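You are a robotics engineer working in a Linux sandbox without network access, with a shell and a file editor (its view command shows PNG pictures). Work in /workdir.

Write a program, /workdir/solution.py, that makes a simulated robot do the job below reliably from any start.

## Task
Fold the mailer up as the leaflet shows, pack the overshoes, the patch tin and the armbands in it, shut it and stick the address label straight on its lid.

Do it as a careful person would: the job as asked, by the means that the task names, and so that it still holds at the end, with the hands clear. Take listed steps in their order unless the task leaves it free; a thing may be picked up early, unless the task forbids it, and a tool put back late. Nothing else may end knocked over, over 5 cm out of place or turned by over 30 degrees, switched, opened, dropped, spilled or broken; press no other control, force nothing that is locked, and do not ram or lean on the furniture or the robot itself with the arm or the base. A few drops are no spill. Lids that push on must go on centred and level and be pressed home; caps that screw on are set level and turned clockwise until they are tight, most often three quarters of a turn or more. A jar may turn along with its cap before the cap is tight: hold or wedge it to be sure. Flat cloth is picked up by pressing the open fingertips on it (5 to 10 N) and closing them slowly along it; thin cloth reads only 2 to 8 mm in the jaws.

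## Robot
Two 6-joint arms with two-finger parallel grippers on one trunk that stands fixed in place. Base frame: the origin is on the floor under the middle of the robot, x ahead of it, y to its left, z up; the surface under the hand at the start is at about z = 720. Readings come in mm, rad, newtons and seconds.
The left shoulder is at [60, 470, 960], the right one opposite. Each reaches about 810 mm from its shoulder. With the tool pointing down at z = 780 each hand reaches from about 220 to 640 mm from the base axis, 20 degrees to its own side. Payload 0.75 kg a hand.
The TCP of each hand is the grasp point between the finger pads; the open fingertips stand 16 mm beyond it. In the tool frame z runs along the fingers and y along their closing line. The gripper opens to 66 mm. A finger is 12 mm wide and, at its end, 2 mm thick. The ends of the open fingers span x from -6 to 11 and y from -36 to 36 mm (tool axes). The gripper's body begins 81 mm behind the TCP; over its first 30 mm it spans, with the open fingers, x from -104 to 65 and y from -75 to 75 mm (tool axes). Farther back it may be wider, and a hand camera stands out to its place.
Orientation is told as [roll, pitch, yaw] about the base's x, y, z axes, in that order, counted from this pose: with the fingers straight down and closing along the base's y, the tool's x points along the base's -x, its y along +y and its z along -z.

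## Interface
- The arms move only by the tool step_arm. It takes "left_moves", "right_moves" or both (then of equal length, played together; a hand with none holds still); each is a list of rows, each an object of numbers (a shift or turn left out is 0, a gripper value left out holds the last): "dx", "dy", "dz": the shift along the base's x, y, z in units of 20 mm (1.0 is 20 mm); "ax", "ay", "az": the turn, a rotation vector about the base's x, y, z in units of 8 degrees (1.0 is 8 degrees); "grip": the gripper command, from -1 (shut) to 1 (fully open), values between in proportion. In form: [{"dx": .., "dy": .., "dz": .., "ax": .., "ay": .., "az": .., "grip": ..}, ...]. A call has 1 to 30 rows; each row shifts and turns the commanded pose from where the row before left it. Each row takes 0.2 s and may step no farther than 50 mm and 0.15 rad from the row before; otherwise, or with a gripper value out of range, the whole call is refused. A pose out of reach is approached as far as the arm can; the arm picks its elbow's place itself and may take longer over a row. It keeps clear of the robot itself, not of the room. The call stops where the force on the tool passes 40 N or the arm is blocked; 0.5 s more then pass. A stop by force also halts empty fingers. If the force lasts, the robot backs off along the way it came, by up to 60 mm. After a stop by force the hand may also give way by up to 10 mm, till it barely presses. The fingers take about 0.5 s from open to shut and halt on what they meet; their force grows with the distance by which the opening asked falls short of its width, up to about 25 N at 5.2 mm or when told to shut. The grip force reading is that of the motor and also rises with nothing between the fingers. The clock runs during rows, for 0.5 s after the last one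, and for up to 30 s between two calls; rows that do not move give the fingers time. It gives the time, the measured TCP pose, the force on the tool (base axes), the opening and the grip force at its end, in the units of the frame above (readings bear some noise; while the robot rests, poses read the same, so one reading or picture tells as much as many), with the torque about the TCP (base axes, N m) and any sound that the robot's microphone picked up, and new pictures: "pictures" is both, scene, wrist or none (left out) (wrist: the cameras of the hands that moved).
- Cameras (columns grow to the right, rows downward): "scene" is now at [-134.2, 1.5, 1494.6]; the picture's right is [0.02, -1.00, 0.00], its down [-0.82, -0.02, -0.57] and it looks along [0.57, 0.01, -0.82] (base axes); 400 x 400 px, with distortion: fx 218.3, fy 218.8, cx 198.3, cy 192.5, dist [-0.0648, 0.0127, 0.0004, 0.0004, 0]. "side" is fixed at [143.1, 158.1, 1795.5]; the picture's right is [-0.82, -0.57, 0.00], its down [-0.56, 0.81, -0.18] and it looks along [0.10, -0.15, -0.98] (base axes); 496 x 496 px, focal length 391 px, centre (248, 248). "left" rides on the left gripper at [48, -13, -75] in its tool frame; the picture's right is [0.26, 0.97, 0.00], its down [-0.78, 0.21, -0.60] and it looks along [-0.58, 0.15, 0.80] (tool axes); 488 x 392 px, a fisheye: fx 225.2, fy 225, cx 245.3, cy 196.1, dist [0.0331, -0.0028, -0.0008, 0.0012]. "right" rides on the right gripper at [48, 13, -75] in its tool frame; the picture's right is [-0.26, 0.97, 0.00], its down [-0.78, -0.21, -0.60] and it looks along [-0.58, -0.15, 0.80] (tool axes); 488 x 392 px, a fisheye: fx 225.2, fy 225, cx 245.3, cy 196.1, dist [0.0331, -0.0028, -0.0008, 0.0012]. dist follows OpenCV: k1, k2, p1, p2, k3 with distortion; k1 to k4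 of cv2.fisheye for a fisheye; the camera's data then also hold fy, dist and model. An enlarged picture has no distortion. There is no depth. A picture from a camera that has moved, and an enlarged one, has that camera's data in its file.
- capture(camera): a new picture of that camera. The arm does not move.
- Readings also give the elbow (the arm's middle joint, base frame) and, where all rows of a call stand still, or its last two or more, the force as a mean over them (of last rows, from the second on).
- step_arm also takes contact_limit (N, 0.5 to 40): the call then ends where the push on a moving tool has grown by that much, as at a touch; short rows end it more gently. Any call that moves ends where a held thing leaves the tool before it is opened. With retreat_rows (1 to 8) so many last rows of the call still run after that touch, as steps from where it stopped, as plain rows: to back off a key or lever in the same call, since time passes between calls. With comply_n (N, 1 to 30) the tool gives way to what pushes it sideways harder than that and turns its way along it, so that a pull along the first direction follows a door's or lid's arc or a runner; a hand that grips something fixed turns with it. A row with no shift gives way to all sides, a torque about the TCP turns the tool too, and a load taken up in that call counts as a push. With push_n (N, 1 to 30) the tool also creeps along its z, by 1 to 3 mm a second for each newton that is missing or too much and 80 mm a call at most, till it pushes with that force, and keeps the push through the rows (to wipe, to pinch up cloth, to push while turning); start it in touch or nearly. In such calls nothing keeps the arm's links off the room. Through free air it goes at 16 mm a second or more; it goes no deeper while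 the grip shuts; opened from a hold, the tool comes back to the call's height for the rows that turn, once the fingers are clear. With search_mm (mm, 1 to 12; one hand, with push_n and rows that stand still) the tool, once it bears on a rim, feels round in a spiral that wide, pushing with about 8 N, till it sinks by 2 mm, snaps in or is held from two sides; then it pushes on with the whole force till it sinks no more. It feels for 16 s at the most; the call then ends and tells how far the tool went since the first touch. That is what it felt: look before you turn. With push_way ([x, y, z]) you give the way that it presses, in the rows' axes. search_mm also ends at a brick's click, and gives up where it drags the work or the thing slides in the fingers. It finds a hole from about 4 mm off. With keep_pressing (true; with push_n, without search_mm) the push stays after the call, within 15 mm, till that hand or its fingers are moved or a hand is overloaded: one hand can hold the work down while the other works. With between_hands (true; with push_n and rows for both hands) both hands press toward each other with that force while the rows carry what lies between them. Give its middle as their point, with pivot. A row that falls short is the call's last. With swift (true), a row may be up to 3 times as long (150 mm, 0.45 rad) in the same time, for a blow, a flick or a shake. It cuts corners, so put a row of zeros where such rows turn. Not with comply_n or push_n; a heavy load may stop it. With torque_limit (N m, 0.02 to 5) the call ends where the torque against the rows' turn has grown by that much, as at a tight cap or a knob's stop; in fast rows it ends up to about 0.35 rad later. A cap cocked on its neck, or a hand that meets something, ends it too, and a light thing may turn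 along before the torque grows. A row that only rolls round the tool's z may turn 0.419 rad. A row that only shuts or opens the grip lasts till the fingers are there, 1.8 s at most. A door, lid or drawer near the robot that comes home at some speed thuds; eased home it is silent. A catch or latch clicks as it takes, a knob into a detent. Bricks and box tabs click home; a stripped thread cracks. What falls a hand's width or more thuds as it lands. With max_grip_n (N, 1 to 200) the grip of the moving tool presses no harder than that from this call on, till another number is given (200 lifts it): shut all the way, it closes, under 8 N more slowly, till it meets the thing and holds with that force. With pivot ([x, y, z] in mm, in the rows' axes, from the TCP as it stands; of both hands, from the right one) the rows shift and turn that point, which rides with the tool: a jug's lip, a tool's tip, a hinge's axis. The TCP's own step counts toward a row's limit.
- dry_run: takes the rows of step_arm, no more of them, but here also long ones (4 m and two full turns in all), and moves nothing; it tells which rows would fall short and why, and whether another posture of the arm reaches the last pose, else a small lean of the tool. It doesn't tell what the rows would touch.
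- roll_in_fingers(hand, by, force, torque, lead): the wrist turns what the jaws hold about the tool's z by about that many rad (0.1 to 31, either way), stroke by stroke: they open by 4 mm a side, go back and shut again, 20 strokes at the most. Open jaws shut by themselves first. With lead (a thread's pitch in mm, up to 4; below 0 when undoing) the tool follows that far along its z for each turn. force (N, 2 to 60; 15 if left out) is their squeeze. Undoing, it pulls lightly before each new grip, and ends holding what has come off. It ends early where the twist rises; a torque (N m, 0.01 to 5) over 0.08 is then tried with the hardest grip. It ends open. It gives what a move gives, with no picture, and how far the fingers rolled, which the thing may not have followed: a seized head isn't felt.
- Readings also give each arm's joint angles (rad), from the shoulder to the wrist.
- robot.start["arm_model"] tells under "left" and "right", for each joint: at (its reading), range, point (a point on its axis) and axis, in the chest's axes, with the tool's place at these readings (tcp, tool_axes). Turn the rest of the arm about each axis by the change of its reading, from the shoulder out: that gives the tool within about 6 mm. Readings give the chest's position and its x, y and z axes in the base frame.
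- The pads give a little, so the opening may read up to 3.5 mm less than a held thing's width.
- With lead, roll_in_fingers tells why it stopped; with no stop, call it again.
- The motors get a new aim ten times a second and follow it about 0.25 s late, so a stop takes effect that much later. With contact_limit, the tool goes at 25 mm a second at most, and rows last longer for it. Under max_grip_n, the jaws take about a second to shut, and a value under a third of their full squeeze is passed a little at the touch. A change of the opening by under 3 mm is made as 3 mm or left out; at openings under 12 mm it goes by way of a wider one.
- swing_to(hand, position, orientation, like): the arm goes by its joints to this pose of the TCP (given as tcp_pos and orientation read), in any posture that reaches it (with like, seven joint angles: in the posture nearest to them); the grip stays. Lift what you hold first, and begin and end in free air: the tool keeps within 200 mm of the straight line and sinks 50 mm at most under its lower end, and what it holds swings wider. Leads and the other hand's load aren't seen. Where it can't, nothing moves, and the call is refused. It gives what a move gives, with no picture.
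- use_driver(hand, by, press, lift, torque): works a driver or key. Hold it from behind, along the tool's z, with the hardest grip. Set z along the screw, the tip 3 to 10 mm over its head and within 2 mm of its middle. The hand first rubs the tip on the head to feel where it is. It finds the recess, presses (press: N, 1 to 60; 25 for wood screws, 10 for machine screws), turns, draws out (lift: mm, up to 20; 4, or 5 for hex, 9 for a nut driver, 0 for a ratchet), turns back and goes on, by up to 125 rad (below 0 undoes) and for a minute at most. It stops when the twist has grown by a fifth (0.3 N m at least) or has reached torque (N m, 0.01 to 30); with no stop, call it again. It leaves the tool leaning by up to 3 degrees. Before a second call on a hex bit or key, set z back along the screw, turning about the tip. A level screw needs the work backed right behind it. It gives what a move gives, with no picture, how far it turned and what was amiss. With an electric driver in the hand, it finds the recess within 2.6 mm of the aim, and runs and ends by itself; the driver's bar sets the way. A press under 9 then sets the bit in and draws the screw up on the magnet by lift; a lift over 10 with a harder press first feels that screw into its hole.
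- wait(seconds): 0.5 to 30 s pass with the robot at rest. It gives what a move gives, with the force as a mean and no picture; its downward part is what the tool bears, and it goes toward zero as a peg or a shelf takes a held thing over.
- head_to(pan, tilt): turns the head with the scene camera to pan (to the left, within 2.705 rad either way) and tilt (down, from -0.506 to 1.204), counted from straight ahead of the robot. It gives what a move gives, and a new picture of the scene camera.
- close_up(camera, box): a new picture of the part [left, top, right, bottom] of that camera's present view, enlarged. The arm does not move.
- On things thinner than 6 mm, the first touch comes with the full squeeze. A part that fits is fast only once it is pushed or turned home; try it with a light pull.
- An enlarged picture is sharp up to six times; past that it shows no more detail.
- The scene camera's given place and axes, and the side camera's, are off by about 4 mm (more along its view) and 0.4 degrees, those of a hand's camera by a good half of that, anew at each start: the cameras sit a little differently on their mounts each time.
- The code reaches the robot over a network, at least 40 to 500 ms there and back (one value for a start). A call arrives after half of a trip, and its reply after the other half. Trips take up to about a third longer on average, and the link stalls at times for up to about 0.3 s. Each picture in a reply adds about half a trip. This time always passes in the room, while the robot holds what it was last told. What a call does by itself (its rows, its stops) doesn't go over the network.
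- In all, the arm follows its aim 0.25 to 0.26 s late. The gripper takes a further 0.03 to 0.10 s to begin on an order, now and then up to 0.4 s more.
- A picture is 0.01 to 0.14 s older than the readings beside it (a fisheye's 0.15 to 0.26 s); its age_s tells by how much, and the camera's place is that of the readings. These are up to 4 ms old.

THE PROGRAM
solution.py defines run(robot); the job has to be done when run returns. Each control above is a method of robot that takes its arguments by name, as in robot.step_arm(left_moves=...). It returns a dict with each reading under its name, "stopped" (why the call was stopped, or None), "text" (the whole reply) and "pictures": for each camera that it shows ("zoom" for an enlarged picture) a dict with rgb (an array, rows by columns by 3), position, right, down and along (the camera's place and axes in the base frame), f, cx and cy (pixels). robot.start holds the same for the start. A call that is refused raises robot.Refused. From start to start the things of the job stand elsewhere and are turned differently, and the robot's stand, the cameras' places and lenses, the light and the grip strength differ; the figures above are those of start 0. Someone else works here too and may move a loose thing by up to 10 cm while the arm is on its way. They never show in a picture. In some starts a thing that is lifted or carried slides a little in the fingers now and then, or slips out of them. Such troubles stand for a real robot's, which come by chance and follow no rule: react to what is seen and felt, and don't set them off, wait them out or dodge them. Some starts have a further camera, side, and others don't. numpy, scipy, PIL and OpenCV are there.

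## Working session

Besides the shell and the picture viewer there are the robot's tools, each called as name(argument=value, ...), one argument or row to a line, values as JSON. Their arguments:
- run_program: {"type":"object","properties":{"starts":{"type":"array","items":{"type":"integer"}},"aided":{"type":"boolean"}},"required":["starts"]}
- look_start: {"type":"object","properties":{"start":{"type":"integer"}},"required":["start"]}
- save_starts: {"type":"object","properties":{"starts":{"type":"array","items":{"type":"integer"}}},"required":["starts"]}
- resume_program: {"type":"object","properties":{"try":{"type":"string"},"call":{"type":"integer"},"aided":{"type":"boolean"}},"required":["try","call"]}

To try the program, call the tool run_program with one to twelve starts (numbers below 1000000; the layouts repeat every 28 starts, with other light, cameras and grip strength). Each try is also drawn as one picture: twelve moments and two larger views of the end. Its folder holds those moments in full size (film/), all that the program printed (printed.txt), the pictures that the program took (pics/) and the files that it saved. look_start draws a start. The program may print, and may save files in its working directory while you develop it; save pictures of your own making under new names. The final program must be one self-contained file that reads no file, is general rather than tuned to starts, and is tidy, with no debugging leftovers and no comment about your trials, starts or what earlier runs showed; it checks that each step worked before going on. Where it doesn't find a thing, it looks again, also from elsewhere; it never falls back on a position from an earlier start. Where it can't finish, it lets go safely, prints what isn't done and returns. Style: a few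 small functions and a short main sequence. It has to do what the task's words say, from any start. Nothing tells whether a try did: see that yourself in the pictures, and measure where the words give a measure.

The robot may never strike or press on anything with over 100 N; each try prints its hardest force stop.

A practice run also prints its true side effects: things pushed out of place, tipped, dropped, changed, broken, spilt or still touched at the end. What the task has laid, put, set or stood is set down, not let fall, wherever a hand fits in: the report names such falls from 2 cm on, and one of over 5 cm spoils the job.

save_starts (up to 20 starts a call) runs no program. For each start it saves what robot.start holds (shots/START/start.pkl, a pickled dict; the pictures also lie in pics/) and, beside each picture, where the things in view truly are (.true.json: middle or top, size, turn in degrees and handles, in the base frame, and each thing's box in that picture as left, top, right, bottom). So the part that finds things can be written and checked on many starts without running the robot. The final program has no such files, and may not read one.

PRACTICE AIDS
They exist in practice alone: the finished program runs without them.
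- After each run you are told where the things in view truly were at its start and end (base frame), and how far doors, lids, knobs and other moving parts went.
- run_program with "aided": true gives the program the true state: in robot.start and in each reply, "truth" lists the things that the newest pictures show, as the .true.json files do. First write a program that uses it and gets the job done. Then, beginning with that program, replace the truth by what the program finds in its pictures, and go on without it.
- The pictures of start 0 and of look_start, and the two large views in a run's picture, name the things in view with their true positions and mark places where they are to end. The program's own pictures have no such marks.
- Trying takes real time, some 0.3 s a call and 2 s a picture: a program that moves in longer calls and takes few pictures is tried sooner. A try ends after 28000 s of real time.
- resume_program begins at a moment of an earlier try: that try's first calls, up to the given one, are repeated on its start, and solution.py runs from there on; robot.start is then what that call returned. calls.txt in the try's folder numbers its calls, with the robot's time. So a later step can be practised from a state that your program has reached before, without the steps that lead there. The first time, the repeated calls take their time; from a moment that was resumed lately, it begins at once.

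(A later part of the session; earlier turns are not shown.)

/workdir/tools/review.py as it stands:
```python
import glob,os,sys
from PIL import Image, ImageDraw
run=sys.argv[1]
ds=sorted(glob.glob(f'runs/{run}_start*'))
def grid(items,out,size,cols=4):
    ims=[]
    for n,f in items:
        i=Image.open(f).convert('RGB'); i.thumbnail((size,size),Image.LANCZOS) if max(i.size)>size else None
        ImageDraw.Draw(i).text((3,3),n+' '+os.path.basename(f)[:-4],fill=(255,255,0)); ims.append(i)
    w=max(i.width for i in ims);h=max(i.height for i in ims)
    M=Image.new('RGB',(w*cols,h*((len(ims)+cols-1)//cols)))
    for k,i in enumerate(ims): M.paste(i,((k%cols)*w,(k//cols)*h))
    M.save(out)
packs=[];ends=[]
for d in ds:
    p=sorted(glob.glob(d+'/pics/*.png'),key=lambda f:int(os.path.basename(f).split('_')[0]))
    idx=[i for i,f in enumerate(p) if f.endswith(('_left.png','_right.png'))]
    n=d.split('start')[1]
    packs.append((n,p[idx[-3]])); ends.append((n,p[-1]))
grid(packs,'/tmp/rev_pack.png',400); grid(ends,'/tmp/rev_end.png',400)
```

run_program(
  starts=[2032,2033,2034,2035,2036,2037,2038,2039,2040,2041,2042,2043],
)

```text
start 2032: the program ran to its end; ended at 1151 s after 600 calls; force stops 0; side effects: none; picture: runs/120_start2032/film.png
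truly, at the start (base frame, mm): mailer middle [269.0, -24.0, 721.0], turned -122.0 degrees; overshoes middle [357.0, 317.0, 737.0], turned -155.0 degrees; mailer inside top [273.0, -26.0, 723.0], turned -122.0 degrees; patch tin middle [440.0, 373.0, 737.0], turned 121.0 degrees; armbands middle [512.0, 404.0, 737.0], turned 126.0 degrees; address label middle [359.0, -361.0, 795.0], turned -84.0 degrees; mailer back wall middle [342.0, -69.0, 721.0], turned to -0.0 degrees (shut 90.0, open 0.0); small order board middle [430.0, 361.0, 724.0], turned 121.0 degrees; mailer left back ear middle [401.0, 28.0, 721.0], turned to 0.0 degrees (shut 90.0, open 0.0); mailer lid middle [413.0, -114.0, 721.0], turned to -0.0 degrees (shut 90.0, open 0.0); mailer left lid wing middle [469.0, -25.0, 721.0], turned to 0.0 degrees (shut 90.0, open 0.0); mailer left outer wall middle [336.0, 82.0, 721.0], turned to -0.0 degrees (shut 90.0, open 0.0); mailer right back ear middle [280.0, -165.0, 721.0], turned to 0.0 degrees (shut 90.0, open 0.0); mailer right lid wing middle [357.0, -203.0, 721.0], turned to 0.0 degrees (shut 90.0, open 0.0); mailer left wall top middle [354.0, 112.0, 721.0], turned to 0.0 degrees (shut 90.0, open 0.0); mailer front wall middle [197.0, 21.0, 721.0], turned to 0.0 degrees (shut 90.0, open 0.0)
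truly, at the end (base frame, mm): mailer middle [393.0, 7.0, 721.0], turned -93.0 degrees; overshoes middle [393.0, -21.0, 731.0], turned -3.0 degrees; mailer inside top [397.0, 7.0, 723.0], turned -93.0 degrees; patch tin middle [396.0, -22.0, 748.0], turned 88.0 degrees; armbands middle [395.0, 42.0, 731.0], turned -3.0 degrees; address label middle [397.0, -14.0, 784.0], turned -94.0 degrees; label feeder middle [401.0, -356.0, 757.0], turned -85.0 degrees; small order board middle [430.0, 361.0, 724.0], turned 121.0 degrees
truly, parts that move: mailer back wall turns from 90 (shut) to 0 (open) degrees: -0 at the start, -0 to 143.1 on the way, 91.1 at the end; mailer left back ear turns from 90 (shut) to 0 (open) degrees: 0 at the start, -14.6 to 150.1 on the way, 89.5 at the end; mailer lid turns from 90 (shut) to 0 (open) degrees: -0 at the start, -3.1 to 91.5 on the way, 91.5 at the end; mailer left lid wing turns from 90 (shut) to 0 (open) degrees: 0 at the start, -18.3 to 153.9 on the way, 89.4 at the end; mailer left outer wall turns from 90 (shut) to 0 (open) degrees: -0 at the start, -0 to 91 on the way, 89.6 at the end; mailer right back ear turns from 90 (shut) to 0 (open) degrees: 0 at the start, -1.5 to 149.8 on the way, 89.5 at the end; mailer right lid wing turns from 90 (shut) to 0 (open) degrees: 0 at the start, -0.3 to 151.1 on the way, 89.1 at the end; mailer left wall top turns from 90 (shut) to 0 (open) degrees: 0 at the start, 0 to 98.1 on the way, 81 at the end
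The mailer is folded, packed, shut and labelled.

start 2033: the program ran to its end; ended at 1285 s after 605 calls; force stops 0; side effects: none; picture: runs/120_start2033/film.png
truly, at the start (base frame, mm): mailer middle [283.0, 107.0, 721.0], turned -68.0 degrees; overshoes middle [519.0, 462.0, 737.0], turned -37.0 degrees; mailer inside top [287.0, 108.0, 723.0], turned -68.0 degrees; patch tin middle [431.0, 510.0, 737.0], turned -121.0 degrees; armbands middle [369.0, 560.0, 737.0], turned -116.0 degrees; address label middle [376.0, -264.0, 795.0], turned -73.0 degrees; mailer right outer wall middle [330.0, -9.0, 721.0], turned to -0.0 degrees (shut 90.0, open 0.0); mailer right front ear middle [248.0, -30.0, 721.0], turned to -0.0 degrees (shut 90.0, open 0.0); mailer right wall top middle [343.0, -42.0, 721.0], turned to 0.0 degrees (shut 90.0, open 0.0); mailer front wall middle [204.0, 75.0, 721.0], turned to 0.0 degrees (shut 90.0, open 0.0); mailer right back ear middle [404.0, 33.0, 721.0], turned to 0.0 degrees (shut 90.0, open 0.0); mailer right inner wall middle [356.0, -73.0, 721.0], turned to 0.0 degrees (shut 90.0, open 0.0); mailer back wall middle [363.0, 139.0, 721.0], turned to -0.0 degrees (shut 90.0, open 0.0); mailer right lid wing middle [480.0, 72.0, 721.0], turned to 0.0 degrees (shut 90.0, open 0.0); mailer left front ear middle [163.0, 181.0, 721.0], turned to -0.0 degrees (shut 90.0, open 0.0); mailer left outer wall middle [237.0, 223.0, 721.0], turned to -0.0 degrees (shut 90.0, open 0.0)
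truly, at the end (base frame, mm): mailer middle [386.0, 29.0, 721.0], turned -91.0 degrees; overshoes middle [389.0, 6.0, 731.0], turned 176.0 degrees; mailer inside top [390.0, 29.0, 723.0], turned -91.0 degrees; patch tin middle [391.0, 2.0, 748.0], turned 173.0 degrees; armbands middle [393.0, 64.0, 731.0], turned -3.0 degrees; address label middle [390.0, 9.0, 784.0], turned -91.0 degrees; small order board middle [446.0, 507.0, 724.0], turned -121.0 degrees; label feeder middle [417.0, -251.0, 757.0], turned -74.0 degrees
truly, parts that move: mailer right outer wall turns from 90 (shut) to 0 (open) degrees: -0 at the start, -0.1 to 90.5 on the way, 89.6 at the end; mailer right front ear turns from 90 (shut) to 0 (open) degrees: -0 at the start, -0 to 163 on the way, 89.5 at the end; mailer right wall top turns from 90 (shut) to 0 (open) degrees: 0 at the start, 0 to 99.3 on the way, 81.8 at the end; mailer front wall turns from 90 (shut) to 0 (open) degrees: 0 at the start, 0 to 90 on the way, 89.4 at the end; mailer right back ear turns from 90 (shut) to 0 (open) degrees: 0 at the start, -7.9 to 150.1 on the way, 89.5 at the end; mailer right inner wall turns from 90 (shut) to 0 (open) degrees: 0 at the start, -0.1 to 100 on the way, 97.5 at the end; mailer back wall turns from 90 (shut) to 0 (open) degrees: -0 at the start, -0.1 to 144.9 on the way, 91 at the end; mailer right lid wing turns from 90 (shut) to 0 (open) degrees: 0 at the start, -0.1 to 155.3 on the way, 90.7 at the end
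The mailer is folded, packed, shut and labelled.

start 2034: the program ran to its end; ended at 1317 s after 594 calls; force stops 0; side effects: none; picture: runs/120_start2034/film.png
truly, at the start (base frame, mm): mailer middle [314.0, 136.0, 721.0], turned -84.0 degrees; overshoes middle [602.0, 455.0, 737.0], turned -22.0 degrees; mailer inside top [318.0, 136.0, 723.0], turned -84.0 degrees; patch tin middle [504.0, 477.0, 737.0], turned -106.0 degrees; armbands middle [432.0, 507.0, 737.0], turned -101.0 degrees; address label middle [462.0, -230.0, 795.0], turned -111.0 degrees; mailer right outer wall middle [327.0, 12.0, 721.0], turned to -0.0 degrees (shut 90.0, open 0.0); mailer right front ear middle [242.0, 14.0, 721.0], turned to -0.0 degrees (shut 90.0, open 0.0); mailer right wall top middle [330.0, -23.0, 721.0], turned to 0.0 degrees (shut 90.0, open 0.0); mailer right inner wall middle [334.0, -57.0, 721.0], turned to 0.0 degrees (shut 90.0, open 0.0); mailer front wall middle [229.0, 127.0, 721.0], turned to 0.0 degrees (shut 90.0, open 0.0); mailer right back ear middle [409.0, 31.0, 721.0], turned to 0.0 degrees (shut 90.0, open 0.0); mailer back wall middle [399.0, 145.0, 721.0], turned to -0.0 degrees (shut 90.0, open 0.0); mailer right lid wing middle [494.0, 48.0, 721.0], turned to 0.0 degrees (shut 90.0, open 0.0); mailer left front ear middle [219.0, 241.0, 721.0], turned to -0.0 degrees (shut 90.0, open 0.0); mailer left outer wall middle [302.0, 260.0, 721.0], turned to -0.0 degrees (shut 90.0, open 0.0)
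truly, at the end (base frame, mm): mailer middle [385.0, 8.0, 721.0], turned -90.0 degrees; overshoes middle [387.0, -19.0, 731.0], turned -2.0 degrees; mailer inside top [389.0, 8.0, 723.0], turned -90.0 degrees; patch tin middle [393.0, -22.0, 748.0], turned -137.0 degrees; armbands middle [389.0, 38.0, 731.0], turned 177.0 degrees; address label middle [389.0, -12.0, 784.0], turned -90.0 degrees; small order board middle [520.0, 478.0, 724.0], turned -106.0 degrees; label feeder middle [503.0, -244.0, 757.0], turned -112.0 degrees
truly, parts that move: mailer right outer wall turns from 90 (shut) to 0 (open) degrees: -0 at the start, -0 to 90.6 on the way, 89.6 at the end; mailer right front ear turns from 90 (shut) to 0 (open) degrees: -0 at the start, -0 to 160.6 on the way, 89.5 at the end; mailer right wall top turns from 90 (shut) to 0 (open) degrees: 0 at the start, -0.1 to 99.4 on the way, 84.4 at the end; mailer right inner wall turns from 90 (shut) to 0 (open) degrees: 0 at the start, -0.1 to 98.5 on the way, 94.9 at the end; mailer front wall turns from 90 (shut) to 0 (open) degrees: 0 at the start, 0 to 90.6 on the way, 89.3 at the end; mailer right back ear turns from 90 (shut) to 0 (open) degrees: 0 at the start, -8.7 to 152 on the way, 89.5 at the end; mailer back wall turns from 90 (shut) to 0 (open) degrees: -0 at the start, -0 to 145.6 on the way, 91 at the end; mailer right lid wing turns from 90 (shut) to 0 (open) degrees: 0 at the start, -0.3 to 155.2 on the way, 90.7 at the end
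The mailer is folded, packed, shut and labelled.

start 2035: the program ran to its end; ended at 1472 s after 609 calls; force stops 0; side effects: none; picture: runs/120_start2035/film.png
truly, at the start (base frame, mm): mailer middle [250.0, 48.0, 721.0], turned -95.0 degrees; overshoes middle [507.0, 448.0, 737.0], turned -9.0 degrees; mailer inside top [254.0, 48.0, 723.0], turned -95.0 degrees; patch tin middle [407.0, 449.0, 737.0], turned -93.0 degrees; armbands middle [330.0, 464.0, 737.0], turned -88.0 degrees; address label middle [311.0, -262.0, 795.0], turned -105.0 degrees; mailer back wall middle [335.0, 41.0, 721.0], turned to -0.0 degrees (shut 90.0, open 0.0); mailer right back ear middle [324.0, -72.0, 721.0], turned to 0.0 degrees (shut 90.0, open 0.0); mailer right outer wall middle [239.0, -77.0, 721.0], turned to -0.0 degrees (shut 90.0, open 0.0); mailer front wall middle [165.0, 55.0, 721.0], turned to -0.0 degrees (shut 90.0, open 0.0); mailer lid middle [418.0, 34.0, 721.0], turned to -0.0 degrees (shut 90.0, open 0.0); mailer left back ear middle [343.0, 155.0, 721.0], turned to 0.0 degrees (shut 90.0, open 0.0); mailer right wall top middle [236.0, -111.0, 721.0], turned to 0.0 degrees (shut 90.0, open 0.0); mailer left outer wall middle [260.0, 173.0, 721.0], turned to -0.0 degrees (shut 90.0, open 0.0); mailer right front ear middle [156.0, -58.0, 721.0], turned to -0.0 degrees (shut 90.0, open 0.0); mailer right lid wing middle [410.0, -71.0, 721.0], turned to 0.0 degrees (shut 90.0, open 0.0)
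truly, at the end (base frame, mm): mailer middle [391.0, 16.0, 721.0], turned -93.0 degrees; overshoes middle [392.0, -9.0, 731.0], turned 175.0 degrees; mailer inside top [395.0, 16.0, 723.0], turned -93.0 degrees; patch tin middle [392.0, -15.0, 748.0], turned -157.0 degrees; armbands middle [391.0, 50.0, 731.0], turned 177.0 degrees; address label middle [394.0, 0.0, 784.0], turned -93.0 degrees; small order board middle [422.0, 453.0, 724.0], turned -93.0 degrees; label feeder middle [353.0, -272.0, 757.0], turned -106.0 degrees
truly, parts that move: mailer back wall turns from 90 (shut) to 0 (open) degrees: -0 at the start, -0 to 145.1 on the way, 91.1 at the end; mailer right back ear turns from 90 (shut) to 0 (open) degrees: 0 at the start, -8.3 to 153.4 on the way, 89.5 at the end; mailer right outer wall turns from 90 (shut) to 0 (open) degrees: -0 at the start, -0 to 90.6 on the way, 89.6 at the end; mailer front wall turns from 90 (shut) to 0 (open) degrees: -0 at the start, -0 to 90.2 on the way, 89.3 at the end; mailer lid turns from 90 (shut) to 0 (open) degrees: -0 at the start, -3.2 to 91.5 on the way, 91.4 at the end; mailer left back ear turns from 90 (shut) to 0 (open) degrees: 0 at the start, -20.3 to 154.9 on the way, 89.5 at the end; mailer right wall top turns from 90 (shut) to 0 (open) degrees: 0 at the start, 0 to 99.4 on the way, 82.6 at the end; mailer left outer wall turns from 90 (shut) to 0 (open) degrees: -0 at the start, -0 to 92.6 on the way, 89.6 at the end
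The mailer is folded, packed, shut and labelled.

start 2036: the program ran to its end; ended at 1321 s after 617 calls; force stops 0; side effects: none; picture: runs/120_start2036/film.png
truly, at the start (base frame, mm): mailer middle [302.0, -63.0, 721.0], turned -109.0 degrees; overshoes middle [413.0, 260.0, 737.0], turned -152.0 degrees; mailer inside top [306.0, -64.0, 723.0], turned -109.0 degrees; patch tin middle [494.0, 320.0, 737.0], turned 124.0 degrees; armbands middle [564.0, 354.0, 737.0], turned 129.0 degrees; address label middle [402.0, -432.0, 795.0], turned -129.0 degrees; mailer back wall middle [383.0, -91.0, 721.0], turned to -0.0 degrees (shut 90.0, open 0.0); mailer right back ear middle [344.0, -198.0, 721.0], turned to 0.0 degrees (shut 90.0, open 0.0); mailer lid middle [462.0, -119.0, 721.0], turned to -0.0 degrees (shut 90.0, open 0.0); mailer right lid wing middle [428.0, -218.0, 721.0], turned to 0.0 degrees (shut 90.0, open 0.0); mailer right outer wall middle [261.0, -181.0, 721.0], turned to -0.0 degrees (shut 90.0, open 0.0); mailer tuck flap middle [538.0, -146.0, 721.0], turned to -0.0 degrees (shut 90.0, open 0.0); mailer right wall top middle [250.0, -214.0, 721.0], turned to 0.0 degrees (shut 90.0, open 0.0); mailer left back ear middle [419.0, 16.0, 721.0], turned to 0.0 degrees (shut 90.0, open 0.0); mailer left lid wing middle [497.0, -20.0, 721.0], turned to 0.0 degrees (shut 90.0, open 0.0); mailer right inner wall middle [238.0, -246.0, 721.0], turned to 0.0 degrees (shut 90.0, open 0.0)
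truly, at the end (base frame, mm): mailer middle [388.0, -1.0, 721.0], turned -92.0 degrees; overshoes middle [394.0, -33.0, 731.0], turned 177.0 degrees; mailer inside top [392.0, -1.0, 723.0], turned -92.0 degrees; address label middle [393.0, -22.0, 784.0], turned -92.0 degrees; label feeder middle [435.0, -459.0, 757.0], turned -129.0 degrees; small order board middle [484.0, 307.0, 724.0], turned 124.0 degrees
truly, parts that move: mailer back wall turns from 90 (shut) to 0 (open) degrees: -0 at the start, -0 to 144.9 on the way, 91 at the end; mailer right back ear turns from 90 (shut) to 0 (open) degrees: 0 at the start, -8.2 to 153 on the way, 89.5 at the end; mailer lid turns from 90 (shut) to 0 (open) degrees: -0 at the start, -3.2 to 91.5 on the way, 91.5 at the end; mailer right lid wing turns from 90 (shut) to 0 (open) degrees: 0 at the start, -0.1 to 152.7 on the way, 89.2 at the end; mailer right outer wall turns from 90 (shut) to 0 (open) degrees: -0 at the start, -0 to 90.5 on the way, 89.6 at the end; mailer tuck flap turns from 90 (shut) to 0 (open) degrees: -0 at the start, -0 to 128.3 on the way, 88.1 at the end; mailer right wall top turns from 90 (shut) to 0 (open) degrees: 0 at the start, 0 to 99.3 on the way, 86.8 at the end; mailer left back ear turns from 90 (shut) to 0 (open) degrees: 0 at the start, -20 to 149.1 on the way, 89.5 at the end
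Trying to pack the armbands: the hand does not see the armbands where the head did.
The mailer is folded, packed, shut and labelled.

start 2037: the program ran to its end; ended at 1298 s after 620 calls; force stops 0; side effects: none; picture: runs/120_start2037/film.png
truly, at the start (base frame, mm): mailer middle [319.0, -119.0, 721.0], turned -103.0 degrees; overshoes middle [512.0, 261.0, 737.0], turned -46.0 degrees; mailer inside top [323.0, -120.0, 723.0], turned -103.0 degrees; patch tin middle [433.0, 322.0, 737.0], turned -130.0 degrees; armbands middle [380.0, 380.0, 737.0], turned -125.0 degrees; address label middle [456.0, -407.0, 795.0], turned -68.0 degrees; small order board middle [447.0, 316.0, 724.0], turned -130.0 degrees; mailer left inner wall middle [363.0, 70.0, 721.0], turned to 0.0 degrees (shut 90.0, open 0.0); mailer back wall middle [403.0, -138.0, 721.0], turned to -0.0 degrees (shut 90.0, open 0.0); mailer front wall middle [236.0, -100.0, 721.0], turned to 0.0 degrees (shut 90.0, open 0.0); mailer left wall top middle [355.0, 37.0, 721.0], turned to 0.0 degrees (shut 90.0, open 0.0); mailer left outer wall middle [347.0, 3.0, 721.0], turned to -0.0 degrees (shut 90.0, open 0.0); mailer left back ear middle [427.0, -27.0, 721.0], turned to 0.0 degrees (shut 90.0, open 0.0); mailer right outer wall middle [291.0, -241.0, 721.0], turned to -0.0 degrees (shut 90.0, open 0.0); mailer right back ear middle [375.0, -249.0, 721.0], turned to 0.0 degrees (shut 90.0, open 0.0); mailer left front ear middle [263.0, 10.0, 721.0], turned to -0.0 degrees (shut 90.0, open 0.0)
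truly, at the end (base frame, mm): mailer middle [377.0, 6.0, 721.0], turned -92.0 degrees; overshoes middle [384.0, -19.0, 731.0], turned 176.0 degrees; mailer inside top [381.0, 6.0, 723.0], turned -92.0 degrees; patch tin middle [382.0, -23.0, 748.0], turned -132.0 degrees; armbands middle [380.0, 43.0, 731.0], turned 176.0 degrees; address label middle [381.0, -12.0, 784.0], turned -92.0 degrees; label feeder middle [495.0, -390.0, 757.0], turned -68.0 degrees; small order board middle [447.0, 316.0, 724.0], turned -130.0 degrees
truly, parts that move: mailer left inner wall turns from 90 (shut) to 0 (open) degrees: 0 at the start, -0.5 to 109.2 on the way, 98.5 at the end; mailer back wall turns from 90 (shut) to 0 (open) degrees: -0 at the start, -0 to 143.9 on the way, 91 at the end; mailer front wall turns from 90 (shut) to 0 (open) degrees: 0 at the start, 0 to 90.1 on the way, 89.4 at the end; mailer left wall top turns from 90 (shut) to 0 (open) degrees: 0 at the start, -0.6 to 93.4 on the way, 80.7 at the end; mailer left outer wall turns from 90 (shut) to 0 (open) degrees: -0 at the start, -0 to 94 on the way, 89.6 at the end; mailer left back ear turns from 90 (shut) to 0 (open) degrees: 0 at the start, -17.2 to 150.8 on the way, 89.5 at the end; mailer right outer wall turns from 90 (shut) to 0 (open) degrees: -0 at the start, -0 to 90.5 on the way, 89.6 at the end; mailer right back ear turns from 90 (shut) to 0 (open) degrees: 0 at the start, -5.5 to 152.8 on the way, 89.5 at the end
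Trying to pack the patch tin: the hand does not see the patch tin where the head did.
The mailer is folded, packed, shut and labelled.

start 2038: the program ran to its end; ended at 1168 s after 618 calls; force stops 0; side effects: none; picture: runs/120_start2038/film.png
truly, at the start (base frame, mm): mailer middle [331.0, 53.0, 721.0], turned -96.0 degrees; overshoes middle [395.0, 439.0, 737.0], turned 136.0 degrees; mailer inside top [335.0, 52.0, 723.0], turned -96.0 degrees; patch tin middle [476.0, 380.0, 737.0], turned 52.0 degrees; armbands middle [531.0, 324.0, 737.0], turned 57.0 degrees; address label middle [437.0, -248.0, 795.0], turned -100.0 degrees; mailer right front ear middle [235.0, -51.0, 721.0], turned to -0.0 degrees (shut 90.0, open 0.0); mailer right outer wall middle [317.0, -72.0, 721.0], turned to -0.0 degrees (shut 90.0, open 0.0); mailer front wall middle [246.0, 62.0, 721.0], turned to 0.0 degrees (shut 90.0, open 0.0); mailer left inner wall middle [352.0, 246.0, 721.0], turned to 0.0 degrees (shut 90.0, open 0.0); mailer right wall top middle [314.0, -106.0, 721.0], turned to 0.0 degrees (shut 90.0, open 0.0); mailer left wall top middle [348.0, 212.0, 721.0], turned to 0.0 degrees (shut 90.0, open 0.0); mailer right back ear middle [402.0, -69.0, 721.0], turned to 0.0 degrees (shut 90.0, open 0.0); mailer right inner wall middle [310.0, -140.0, 721.0], turned to 0.0 degrees (shut 90.0, open 0.0); mailer back wall middle [416.0, 43.0, 721.0], turned to -0.0 degrees (shut 90.0, open 0.0); small order board middle [461.0, 386.0, 724.0], turned 52.0 degrees
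truly, at the end (base frame, mm): mailer middle [380.0, 7.0, 721.0], turned -93.0 degrees; overshoes middle [386.0, -22.0, 731.0], turned -3.0 degrees; mailer inside top [384.0, 7.0, 723.0], turned -93.0 degrees; patch tin middle [386.0, -21.0, 748.0], turned 22.0 degrees; armbands middle [386.0, 40.0, 731.0], turned -5.0 degrees; address label middle [382.0, -11.0, 784.0], turned -93.0 degrees; small order board middle [461.0, 386.0, 724.0], turned 52.0 degrees; label feeder middle [480.0, -255.0, 757.0], turned -100.0 degrees
truly, parts that move: mailer right front ear turns from 90 (shut) to 0 (open) degrees: -0 at the start, -0.3 to 163.4 on the way, 89.5 at the end; mailer right outer wall turns from 90 (shut) to 0 (open) degrees: -0 at the start, -0 to 90.5 on the way, 89.6 at the end; mailer front wall turns from 90 (shut) to 0 (open) degrees: 0 at the start, 0 to 90 on the way, 89.3 at the end; mailer left inner wall turns from 90 (shut) to 0 (open) degrees: 0 at the start, 0 to 110.1 on the way, 98.5 at the end; mailer right wall top turns from 90 (shut) to 0 (open) degrees: 0 at the start, -0.1 to 99.3 on the way, 80.7 at the end; mailer left wall top turns from 90 (shut) to 0 (open) degrees: 0 at the start, 0 to 92.4 on the way, 80.8 at the end; mailer right back ear turns from 90 (shut) to 0 (open) degrees: 0 at the start, -1.9 to 150.4 on the way, 89.5 at the end; mailer right inner wall turns from 90 (shut) to 0 (open) degrees: 0 at the start, -0.1 to 110.2 on the way, 98.6 at the end
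The mailer is folded, packed, shut and labelled.

start 2039: the program ran to its end; ended at 304 s after 149 calls; force stops 0; side effects: none; picture: runs/120_start2039/film.png
truly, at the start (base frame, mm): mailer middle [251.0, 26.0, 721.0], turned -105.0 degrees; overshoes middle [385.0, 550.0, 737.0], turned 101.0 degrees; mailer inside top [255.0, 25.0, 723.0], turned -105.0 degrees; patch tin middle [419.0, 456.0, 737.0], turned 17.0 degrees; armbands middle [433.0, 379.0, 737.0], turned 22.0 degrees; address label middle [367.0, -271.0, 795.0], turned -77.0 degrees; small order board middle [410.0, 469.0, 724.0], turned 17.0 degrees; mailer back wall middle [334.0, 4.0, 721.0], turned to -0.0 degrees (shut 90.0, open 0.0); mailer left back ear middle [362.0, 114.0, 721.0], turned to 0.0 degrees (shut 90.0, open 0.0); mailer left outer wall middle [284.0, 147.0, 721.0], turned to -0.0 degrees (shut 90.0, open 0.0); mailer front wall middle [169.0, 49.0, 721.0], turned to -0.0 degrees (shut 90.0, open 0.0); mailer right back ear middle [302.0, -106.0, 721.0], turned to 0.0 degrees (shut 90.0, open 0.0); mailer lid middle [415.0, -18.0, 721.0], turned to -0.0 degrees (shut 90.0, open 0.0); mailer right outer wall middle [218.0, -94.0, 721.0], turned to -0.0 degrees (shut 90.0, open 0.0); mailer left wall top middle [293.0, 181.0, 721.0], turned to 0.0 degrees (shut 90.0, open 0.0); mailer left front ear middle [200.0, 158.0, 721.0], turned to -0.0 degrees (shut 90.0, open 0.0)
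truly, at the end (base frame, mm): mailer middle [307.0, 35.0, 746.0], turned -92.0 degrees; overshoes middle [385.0, 550.0, 737.0], turned 101.0 degrees; mailer inside top [312.0, 34.0, 746.0], turned -92.0 degrees; patch tin middle [419.0, 456.0, 737.0], turned 17.0 degrees; armbands middle [433.0, 379.0, 737.0], turned 22.0 degrees; address label middle [367.0, -271.0, 795.0], turned -77.0 degrees; small order board middle [410.0, 469.0, 724.0], turned 17.0 degrees; label feeder middle [409.0, -261.0, 757.0], turned -77.0 degrees; mailer left inner wall middle [314.0, 229.0, 748.0], turned to -0.0 degrees (shut 90.0, open 0.0); mailer left wall top middle [312.0, 194.0, 747.0], turned to 0.2 degrees (shut 90.0, open 0.0); mailer left front ear middle [235.0, 150.0, 784.0], turned to 0.0 degrees (shut 90.0, open 0.0); mailer right inner wall middle [303.0, -159.0, 748.0], turned to 0.0 degrees (shut 90.0, open 0.0)
truly, parts that move: mailer back wall turns from 90 (shut) to 0 (open) degrees: -0 at the start, -0 to 77.5 on the way, 26.7 at the end; mailer left back ear turns from 90 (shut) to 0 (open) degrees: 0 at the start, -0.2 to 0.1 on the way, -0.2 at the end; mailer left outer wall turns from 90 (shut) to 0 (open) degrees: -0 at the start, -0 to 2.1 on the way, 1.1 at the end; mailer front wall turns from 90 (shut) to 0 (open) degrees: -0 at the start, -0.8 to 0.6 on the way, -0.8 at the end; mailer right back ear turns from 90 (shut) to 0 (open) degrees: 0 at the start, -1 to 0.2 on the way, -0.2 at the end; mailer lid turns from 90 (shut) to 0 (open) degrees: -0 at the start, -0 to 4.4 on the way, 0.1 at the end; mailer right outer wall turns from 90 (shut) to 0 (open) degrees: -0 at the start, -0 to 2.7 on the way, 1 at the end; mailer left wall top turns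 from 90 (shut) to 0 (open) degrees: 0 at the start, 0 to 0.2 on the way, 0.2 at the end
Trying to stand the back wall up: the arm was stopped: out of reach.
Trying to stand the back wall up: the mailer does not look as it should.
Trying to stand the back wall up: the mailer does not look as it should.
Trying to stand the back wall up: the mailer does not look as it should.
Stopped: it did not work in four tries. Not done: stand the back wall up; stand the front wall up; fold the right back ear in; fold the left back ear in; fold the left side; fold the right side; pack the overshoes; pack the patch tin; pack the armbands; fold the left wing in; fold the right wing in; shut the lid; take the label; lay the label on the lid; press the label on; see that the lid stays shut; see that the label is straight.

start 2040: the program ran to its end; ended at 1178 s after 608 calls; force stops 0; side effects: none; picture: runs/120_start2040/film.png
truly, at the start (base frame, mm): mailer middle [281.0, 0.0, 721.0], turned -87.0 degrees; overshoes middle [562.0, 356.0, 737.0], turned -33.0 degrees; mailer inside top [285.0, 0.0, 723.0], turned -87.0 degrees; patch tin middle [471.0, 397.0, 737.0], turned -117.0 degrees; armbands middle [406.0, 441.0, 737.0], turned -112.0 degrees; address label middle [352.0, -295.0, 795.0], turned -118.0 degrees; small order board middle [486.0, 394.0, 724.0], turned -117.0 degrees; mailer back wall middle [366.0, 5.0, 721.0], turned to -0.0 degrees (shut 90.0, open 0.0); mailer right back ear middle [372.0, -109.0, 721.0], turned to 0.0 degrees (shut 90.0, open 0.0); mailer lid middle [450.0, 10.0, 721.0], turned to -0.0 degrees (shut 90.0, open 0.0); mailer right outer wall middle [288.0, -125.0, 721.0], turned to -0.0 degrees (shut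 90.0, open 0.0); mailer right lid wing middle [457.0, -95.0, 721.0], turned to 0.0 degrees (shut 90.0, open 0.0); mailer left back ear middle [358.0, 118.0, 721.0], turned to 0.0 degrees (shut 90.0, open 0.0); mailer right wall top middle [290.0, -160.0, 721.0], turned to 0.0 degrees (shut 90.0, open 0.0); mailer front wall middle [196.0, -5.0, 721.0], turned to 0.0 degrees (shut 90.0, open 0.0); mailer left lid wing middle [444.0, 115.0, 721.0], turned to 0.0 degrees (shut 90.0, open 0.0)
truly, at the end (base frame, mm): mailer middle [390.0, 4.0, 721.0], turned -92.0 degrees; overshoes middle [393.0, -25.0, 731.0], turned -5.0 degrees; mailer inside top [394.0, 4.0, 723.0], turned -92.0 degrees; patch tin middle [393.0, -24.0, 748.0], turned -152.0 degrees; armbands middle [388.0, 38.0, 731.0], turned 178.0 degrees; address label middle [394.0, -14.0, 784.0], turned -92.0 degrees; label feeder middle [390.0, -315.0, 757.0], turned -118.0 degrees; small order board middle [486.0, 394.0, 724.0], turned -117.0 degrees
truly, parts that move: mailer back wall turns from 90 (shut) to 0 (open) degrees: -0 at the start, -0 to 143.4 on the way, 91.1 at the end; mailer right back ear turns from 90 (shut) to 0 (open) degrees: 0 at the start, -3.9 to 150 on the way, 89.5 at the end; mailer lid turns from 90 (shut) to 0 (open) degrees: -0 at the start, -3.2 to 91.5 on the way, 91.4 at the end; mailer right outer wall turns from 90 (shut) to 0 (open) degrees: -0 at the start, -0 to 90.5 on the way, 89.6 at the end; mailer right lid wing turns from 90 (shut) to 0 (open) degrees: 0 at the start, -0.1 to 153.5 on the way, 89.3 at the end; mailer left back ear turns from 90 (shut) to 0 (open) degrees: 0 at the start, -15.9 to 152.6 on the way, 89.5 at the end; mailer right wall top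 turns from 90 (shut) to 0 (open) degrees: 0 at the start, -0.5 to 99.5 on the way, 80.6 at the end; mailer front wall turns from 90 (shut) to 0 (open) degrees: 0 at the start, 0 to 90 on the way, 89.3 at the end
The mailer is folded, packed, shut and labelled.

start 2041: the program ran to its end; ended at 1310 s after 654 calls; force stops 0; side effects: none; picture: runs/120_start2041/film.png
truly, at the start (base frame, mm): mailer middle [279.0, 100.0, 721.0], turned -53.0 degrees; overshoes middle [428.0, 486.0, 737.0], turned 3.0 degrees; mailer inside top [282.0, 102.0, 723.0], turned -53.0 degrees; patch tin middle [330.0, 466.0, 737.0], turned -81.0 degrees; armbands middle [251.0, 463.0, 737.0], turned -76.0 degrees; address label middle [390.0, -278.0, 795.0], turned -51.0 degrees; mailer right front ear middle [281.0, -42.0, 721.0], turned to -0.0 degrees (shut 90.0, open 0.0); mailer right outer wall middle [354.0, 0.0, 721.0], turned to -0.0 degrees (shut 90.0, open 0.0); mailer front wall middle [211.0, 48.0, 721.0], turned to 0.0 degrees (shut 90.0, open 0.0); mailer right wall top middle [375.0, -27.0, 721.0], turned to 0.0 degrees (shut 90.0, open 0.0); mailer right inner wall middle [396.0, -55.0, 721.0], turned to 0.0 degrees (shut 90.0, open 0.0); mailer right back ear middle [415.0, 60.0, 721.0], turned to 0.0 degrees (shut 90.0, open 0.0); mailer back wall middle [347.0, 152.0, 721.0], turned to -0.0 degrees (shut 90.0, open 0.0); mailer left front ear middle [143.0, 139.0, 721.0], turned to -0.0 degrees (shut 90.0, open 0.0); mailer left outer wall middle [203.0, 199.0, 721.0], turned to -0.0 degrees (shut 90.0, open 0.0); mailer right lid wing middle [477.0, 119.0, 721.0], turned to 0.0 degrees (shut 90.0, open 0.0)
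truly, at the end (base frame, mm): mailer middle [381.0, 33.0, 721.0], turned -92.0 degrees; overshoes middle [384.0, 6.0, 731.0], turned 176.0 degrees; mailer inside top [385.0, 33.0, 723.0], turned -92.0 degrees; patch tin middle [382.0, 1.0, 748.0], turned -173.0 degrees; armbands middle [387.0, 68.0, 731.0], turned 178.0 degrees; address label middle [384.0, 15.0, 784.0], turned -92.0 degrees; small order board middle [344.0, 473.0, 724.0], turned -81.0 degrees; label feeder middle [424.0, -251.0, 757.0], turned -51.0 degrees
truly, parts that move: mailer right front ear turns from 90 (shut) to 0 (open) degrees: -0 at the start, -0 to 158.8 on the way, 89.5 at the end; mailer right outer wall turns from 90 (shut) to 0 (open) degrees: -0 at the start, -0 to 90.9 on the way, 89.6 at the end; mailer front wall turns from 90 (shut) to 0 (open) degrees: 0 at the start, 0 to 90.2 on the way, 89.3 at the end; mailer right wall top turns from 90 (shut) to 0 (open) degrees: 0 at the start, 0 to 99.4 on the way, 84.9 at the end; mailer right inner wall turns from 90 (shut) to 0 (open) degrees: 0 at the start, -0.1 to 106.3 on the way, 94.4 at the end; mailer right back ear turns from 90 (shut) to 0 (open) degrees: 0 at the start, -6.7 to 147.7 on the way, 89.5 at the end; mailer back wall turns from 90 (shut) to 0 (open) degrees: -0 at the start, -0 to 144.9 on the way, 91.1 at the end; mailer left front ear turns from 90 (shut) to 0 (open) degrees: -0 at the start, -0 to 165.2 on the way, 89.5 at the end
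Trying to fold the left side: the left side has not clicked in.
The mailer is folded, packed, shut and labelled.

start 2042: the program ran to its end; ended at 1276 s after 610 calls; force stops 0; side effects: none; picture: runs/120_start2042/film.png
truly, at the start (base frame, mm): mailer middle [273.0, 14.0, 721.0], turned -62.0 degrees; overshoes middle [466.0, 433.0, 737.0], turned 6.0 degrees; mailer inside top [277.0, 15.0, 723.0], turned -62.0 degrees; patch tin middle [369.0, 408.0, 737.0], turned -78.0 degrees; armbands middle [291.0, 401.0, 737.0], turned -73.0 degrees; address label middle [391.0, -356.0, 795.0], turned -97.0 degrees; mailer back wall middle [349.0, 53.0, 721.0], turned to -0.0 degrees (shut 90.0, open 0.0); mailer front wall middle [198.0, -26.0, 721.0], turned to 0.0 degrees (shut 90.0, open 0.0); mailer right outer wall middle [331.0, -97.0, 721.0], turned to -0.0 degrees (shut 90.0, open 0.0); mailer right back ear middle [400.0, -48.0, 721.0], turned to 0.0 degrees (shut 90.0, open 0.0); mailer left outer wall middle [215.0, 124.0, 721.0], turned to -0.0 degrees (shut 90.0, open 0.0); mailer left back ear middle [295.0, 153.0, 721.0], turned to 0.0 degrees (shut 90.0, open 0.0); mailer right front ear middle [251.0, -126.0, 721.0], turned to -0.0 degrees (shut 90.0, open 0.0); mailer lid middle [423.0, 92.0, 721.0], turned to -0.0 degrees (shut 90.0, open 0.0); mailer right wall top middle [347.0, -128.0, 721.0], turned to 0.0 degrees (shut 90.0, open 0.0); mailer left front ear middle [146.0, 75.0, 721.0], turned to -0.0 degrees (shut 90.0, open 0.0)
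truly, at the end (base frame, mm): mailer middle [388.0, 11.0, 721.0], turned -93.0 degrees; overshoes middle [388.0, -13.0, 731.0], turned 175.0 degrees; mailer inside top [392.0, 11.0, 723.0], turned -93.0 degrees; patch tin middle [389.0, -19.0, 748.0], turned -141.0 degrees; armbands middle [392.0, 43.0, 731.0], turned 177.0 degrees; address label middle [391.0, -10.0, 784.0], turned -94.0 degrees; small order board middle [383.0, 416.0, 724.0], turned -78.0 degrees; label feeder middle [434.0, -361.0, 757.0], turned -97.0 degrees
truly, parts that move: mailer back wall turns from 90 (shut) to 0 (open) degrees: -0 at the start, -0 to 145.1 on the way, 91 at the end; mailer front wall turns from 90 (shut) to 0 (open) degrees: 0 at the start, 0 to 90 on the way, 89.4 at the end; mailer right outer wall turns from 90 (shut) to 0 (open) degrees: -0 at the start, -0 to 90.6 on the way, 89.6 at the end; mailer right back ear turns from 90 (shut) to 0 (open) degrees: 0 at the start, -7.7 to 151.5 on the way, 89.5 at the end; mailer left outer wall turns from 90 (shut) to 0 (open) degrees: -0 at the start, -0.4 to 92.1 on the way, 89.6 at the end; mailer left back ear turns from 90 (shut) to 0 (open) degrees: 0 at the start, -20.1 to 151.2 on the way, 89.5 at the end; mailer right front ear turns from 90 (shut) to 0 (open) degrees: -0 at the start, -0 to 163.1 on the way, 89.5 at the end; mailer lid turns from 90 (shut) to 0 (open) degrees: -0 at the start, -3.1 to 91.5 on the way, 91.5 at the end
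The mailer is folded, packed, shut and labelled.

start 2043: the program ran to its end; ended at 1157 s after 603 calls; force stops 0; side effects: none; picture: runs/120_start2043/film.png
truly, at the start (base frame, mm): mailer middle [290.0, 170.0, 721.0], turned -113.0 degrees; overshoes middle [305.0, 523.0, 737.0], turned 177.0 degrees; mailer inside top [293.0, 169.0, 723.0], turned -113.0 degrees; patch tin middle [405.0, 534.0, 737.0], turned 93.0 degrees; armbands middle [483.0, 529.0, 737.0], turned 98.0 degrees; address label middle [396.0, -242.0, 795.0], turned -63.0 degrees; mailer right back ear middle [323.0, 33.0, 721.0], turned to 0.0 degrees (shut 90.0, open 0.0); mailer right outer wall middle [241.0, 55.0, 721.0], turned to -0.0 degrees (shut 90.0, open 0.0); mailer right wall top middle [227.0, 23.0, 721.0], turned to 0.0 degrees (shut 90.0, open 0.0); mailer right inner wall middle [214.0, -8.0, 721.0], turned to 0.0 degrees (shut 90.0, open 0.0); mailer right lid wing middle [405.0, 7.0, 721.0], turned to 0.0 degrees (shut 90.0, open 0.0); mailer back wall middle [369.0, 137.0, 721.0], turned to -0.0 degrees (shut 90.0, open 0.0); mailer right front ear middle [168.0, 99.0, 721.0], turned to -0.0 degrees (shut 90.0, open 0.0); small order board middle [390.0, 528.0, 724.0], turned 93.0 degrees; mailer left inner wall middle [366.0, 349.0, 721.0], turned to 0.0 degrees (shut 90.0, open 0.0); mailer lid middle [446.0, 104.0, 721.0], turned to -0.0 degrees (shut 90.0, open 0.0)
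truly, at the end (base frame, mm): mailer middle [393.0, 49.0, 721.0], turned -92.0 degrees; overshoes middle [399.0, 18.0, 731.0], turned -2.0 degrees; mailer inside top [397.0, 49.0, 723.0], turned -92.0 degrees; patch tin middle [399.0, 15.0, 748.0], turned 3.0 degrees; address label middle [395.0, 30.0, 784.0], turned -91.0 degrees; small order board middle [390.0, 528.0, 724.0], turned 93.0 degrees; label feeder middle [434.0, -222.0, 757.0], turned -63.0 degrees
truly, parts that move: mailer right back ear turns from 90 (shut) to 0 (open) degrees: 0 at the start, -6 to 146.5 on the way, 89.5 at the end; mailer right outer wall turns from 90 (shut) to 0 (open) degrees: -0 at the start, -0 to 91 on the way, 89.6 at the end; mailer right wall top turns from 90 (shut) to 0 (open) degrees: 0 at the start, 0 to 99.3 on the way, 83.4 at the end; mailer right inner wall turns from 90 (shut) to 0 (open) degrees: 0 at the start, -0.7 to 99 on the way, 95.9 at the end; mailer right lid wing turns from 90 (shut) to 0 (open) degrees: 0 at the start, -0.4 to 154.1 on the way, 89.8 at the end; mailer back wall turns from 90 (shut) to 0 (open) degrees: -0 at the start, -0 to 144.1 on the way, 91.1 at the end; mailer right front ear turns from 90 (shut) to 0 (open) degrees: -0 at the start, -0.8 to 164.7 on the way, 89.5 at the end; mailer left inner wall turns from 90 (shut) to 0 (open) degrees: 0 at the start, 0 to 108.1 on the way, 93 at the end
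The mailer is folded, packed, shut and labelled.
```

```bash
cd /workdir; python3 tools/review.py 120; cat runs/120_start2039/printed.txt; cat runs/120_start2039/calls.txt | cut -c1-170 | sed -n 1,150p
```

```text
Trying to stand the back wall up: the arm was stopped: out of reach.
Trying to stand the back wall up: the mailer does not look as it should.
Trying to stand the back wall up: the mailer does not look as it should.
Trying to stand the back wall up: the mailer does not look as it should.
Stopped: it did not work in four tries. Not done: stand the back wall up; stand the front wall up; fold the right back ear in; fold the left back ear in; fold the left side; fold the right side; pack the overshoes; pack the patch tin; pack the armbands; fold the left wing in; fold the right wing in; shut the lid; take the label; lay the label on the lid; press the label on; see that the lid stays shut; see that the label is straight.
1 5.1 s step_arm
2 6.5 s head_to
3 7.0 s close_up
4 7.7 s close_up
5 8.2 s close_up
6 8.7 s close_up
7 9.2 s close_up
8 9.6 s close_up
9 13.9 s step_arm
10 15.2 s wait
11 15.5 s capture
12 19.1 s step_arm
13 20.5 s wait
14 20.8 s capture
15 23.9 s step_arm
16 25.2 s wait
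17 25.6 s capture
18 28.6 s step_arm
19 30.0 s wait
20 30.3 s capture
21 36.1 s step_arm
22 37.5 s wait
23 37.8 s capture
24 41.2 s step_arm
25 42.5 s wait
26 42.9 s capture
27 46.7 s step_arm
28 48.0 s wait
29 48.3 s capture
30 52.7 s step_arm
31 56.8 s step_arm
32 58.1 s wait
33 58.4 s capture
34 62.3 s step_arm
35 63.6 s wait
36 64.0 s capture
37 66.9 s step_arm
38 68.3 s wait
39 68.6 s capture
40 71.9 s step_arm
41 73.2 s wait
42 73.5 s capture
43 79.4 s step_arm
44 80.8 s wait
45 81.1 s capture
46 84.5 s step_arm
47 85.8 s wait
48 86.2 s capture
49 90.0 s step_arm
50 91.3 s wait
51 91.6 s capture
52 95.8 s step_arm
53 96.2 s close_up
54 99.2 s close_up
55 99.7 s close_up
56 100.2 s close_up
57 102.5 s step_arm
58 108.0 s step_arm
59 108.3 s close_up
60 111.0 s step_arm
61 112.2 s step_arm
62 116.3 s step_arm
63 117.5 s step_arm
64 120.8 s step_arm
65 121.1 s close_up
66 123.5 s step_arm
67 127.6 s step_arm
68 128.9 s step_arm
69 134.7 s step_arm
70 135.0 s close_up
71 137.5 s step_arm
72 139.1 s step_arm
73 139.4 s close_up
74 141.7 s step_arm
75 144.2 s step_arm
76 146.0 s step_arm
77 147.1 s step_arm
78 148.1 s step_arm
79 149.3 s step_arm
80 151.9 s step_arm
81 154.4 s step_arm
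82 156.9 s step_arm
83 157.2 s close_up
84 159.4 s step_arm
85 161.8 s step_arm
86 163.5 s step_arm
87 164.5 s step_arm
88 165.5 s step_arm
89 166.6 s step_arm
90 169.3 s step_arm
91 171.7 s step_arm
92 174.2 s step_arm
93 174.5 s close_up
94 176.8 s step_arm
95 183.6 s step_arm
96 186.1 s step_arm
97 187.9 s step_arm
98 189.9 s step_arm
99 191.8 s step_arm
100 193.0 s step_arm
101 199.5 s step_arm
102 199.8 s close_up
103 202.2 s step_arm
104 203.9 s step_arm
105 204.2 s close_up
106 206.0 s step_arm
107 207.5 s step_arm
108 213.1 s step_arm
109 219.9 s wait
110 222.0 s step_arm
111 223.2 s step_arm
112 224.3 s step_arm
113 227.7 s step_arm
114 231.0 s step_arm
115 236.2 s step_arm
116 237.3 s step_arm
117 238.6 s step_arm
118 241.8 s step_arm
119 242.9 s swing_to
120 248.7 s step_arm
121 249.1 s close_up
122 251.4 s step_arm
123 256.8 s step_arm
124 257.1 s close_up
125 259.5 s step_arm
126 260.8 s step_arm
127 264.0 s step_arm
128 265.3 s step_arm
129 266.4 s step_arm
130 269.7 s step_arm
131 270.1 s close_up
132 270.8 s close_up
133 272.4 s close_up
134 273.9 s step_arm
135 277.3 s step_arm
136 282.5 s step_arm
137 283.6 s step_arm
138 287.0 s step_arm
139 292.0 s step_arm
140 292.4 s close_up
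141 293.4 s close_up
142 295.0 s close_up
143 296.7 s step_arm
144 297.7 s step_arm
145 298.1 s close_up
146 299.0 s close_up
147 301.0 s close_up
148 302.7 s step_arm
149 303.8 s step_arm
```

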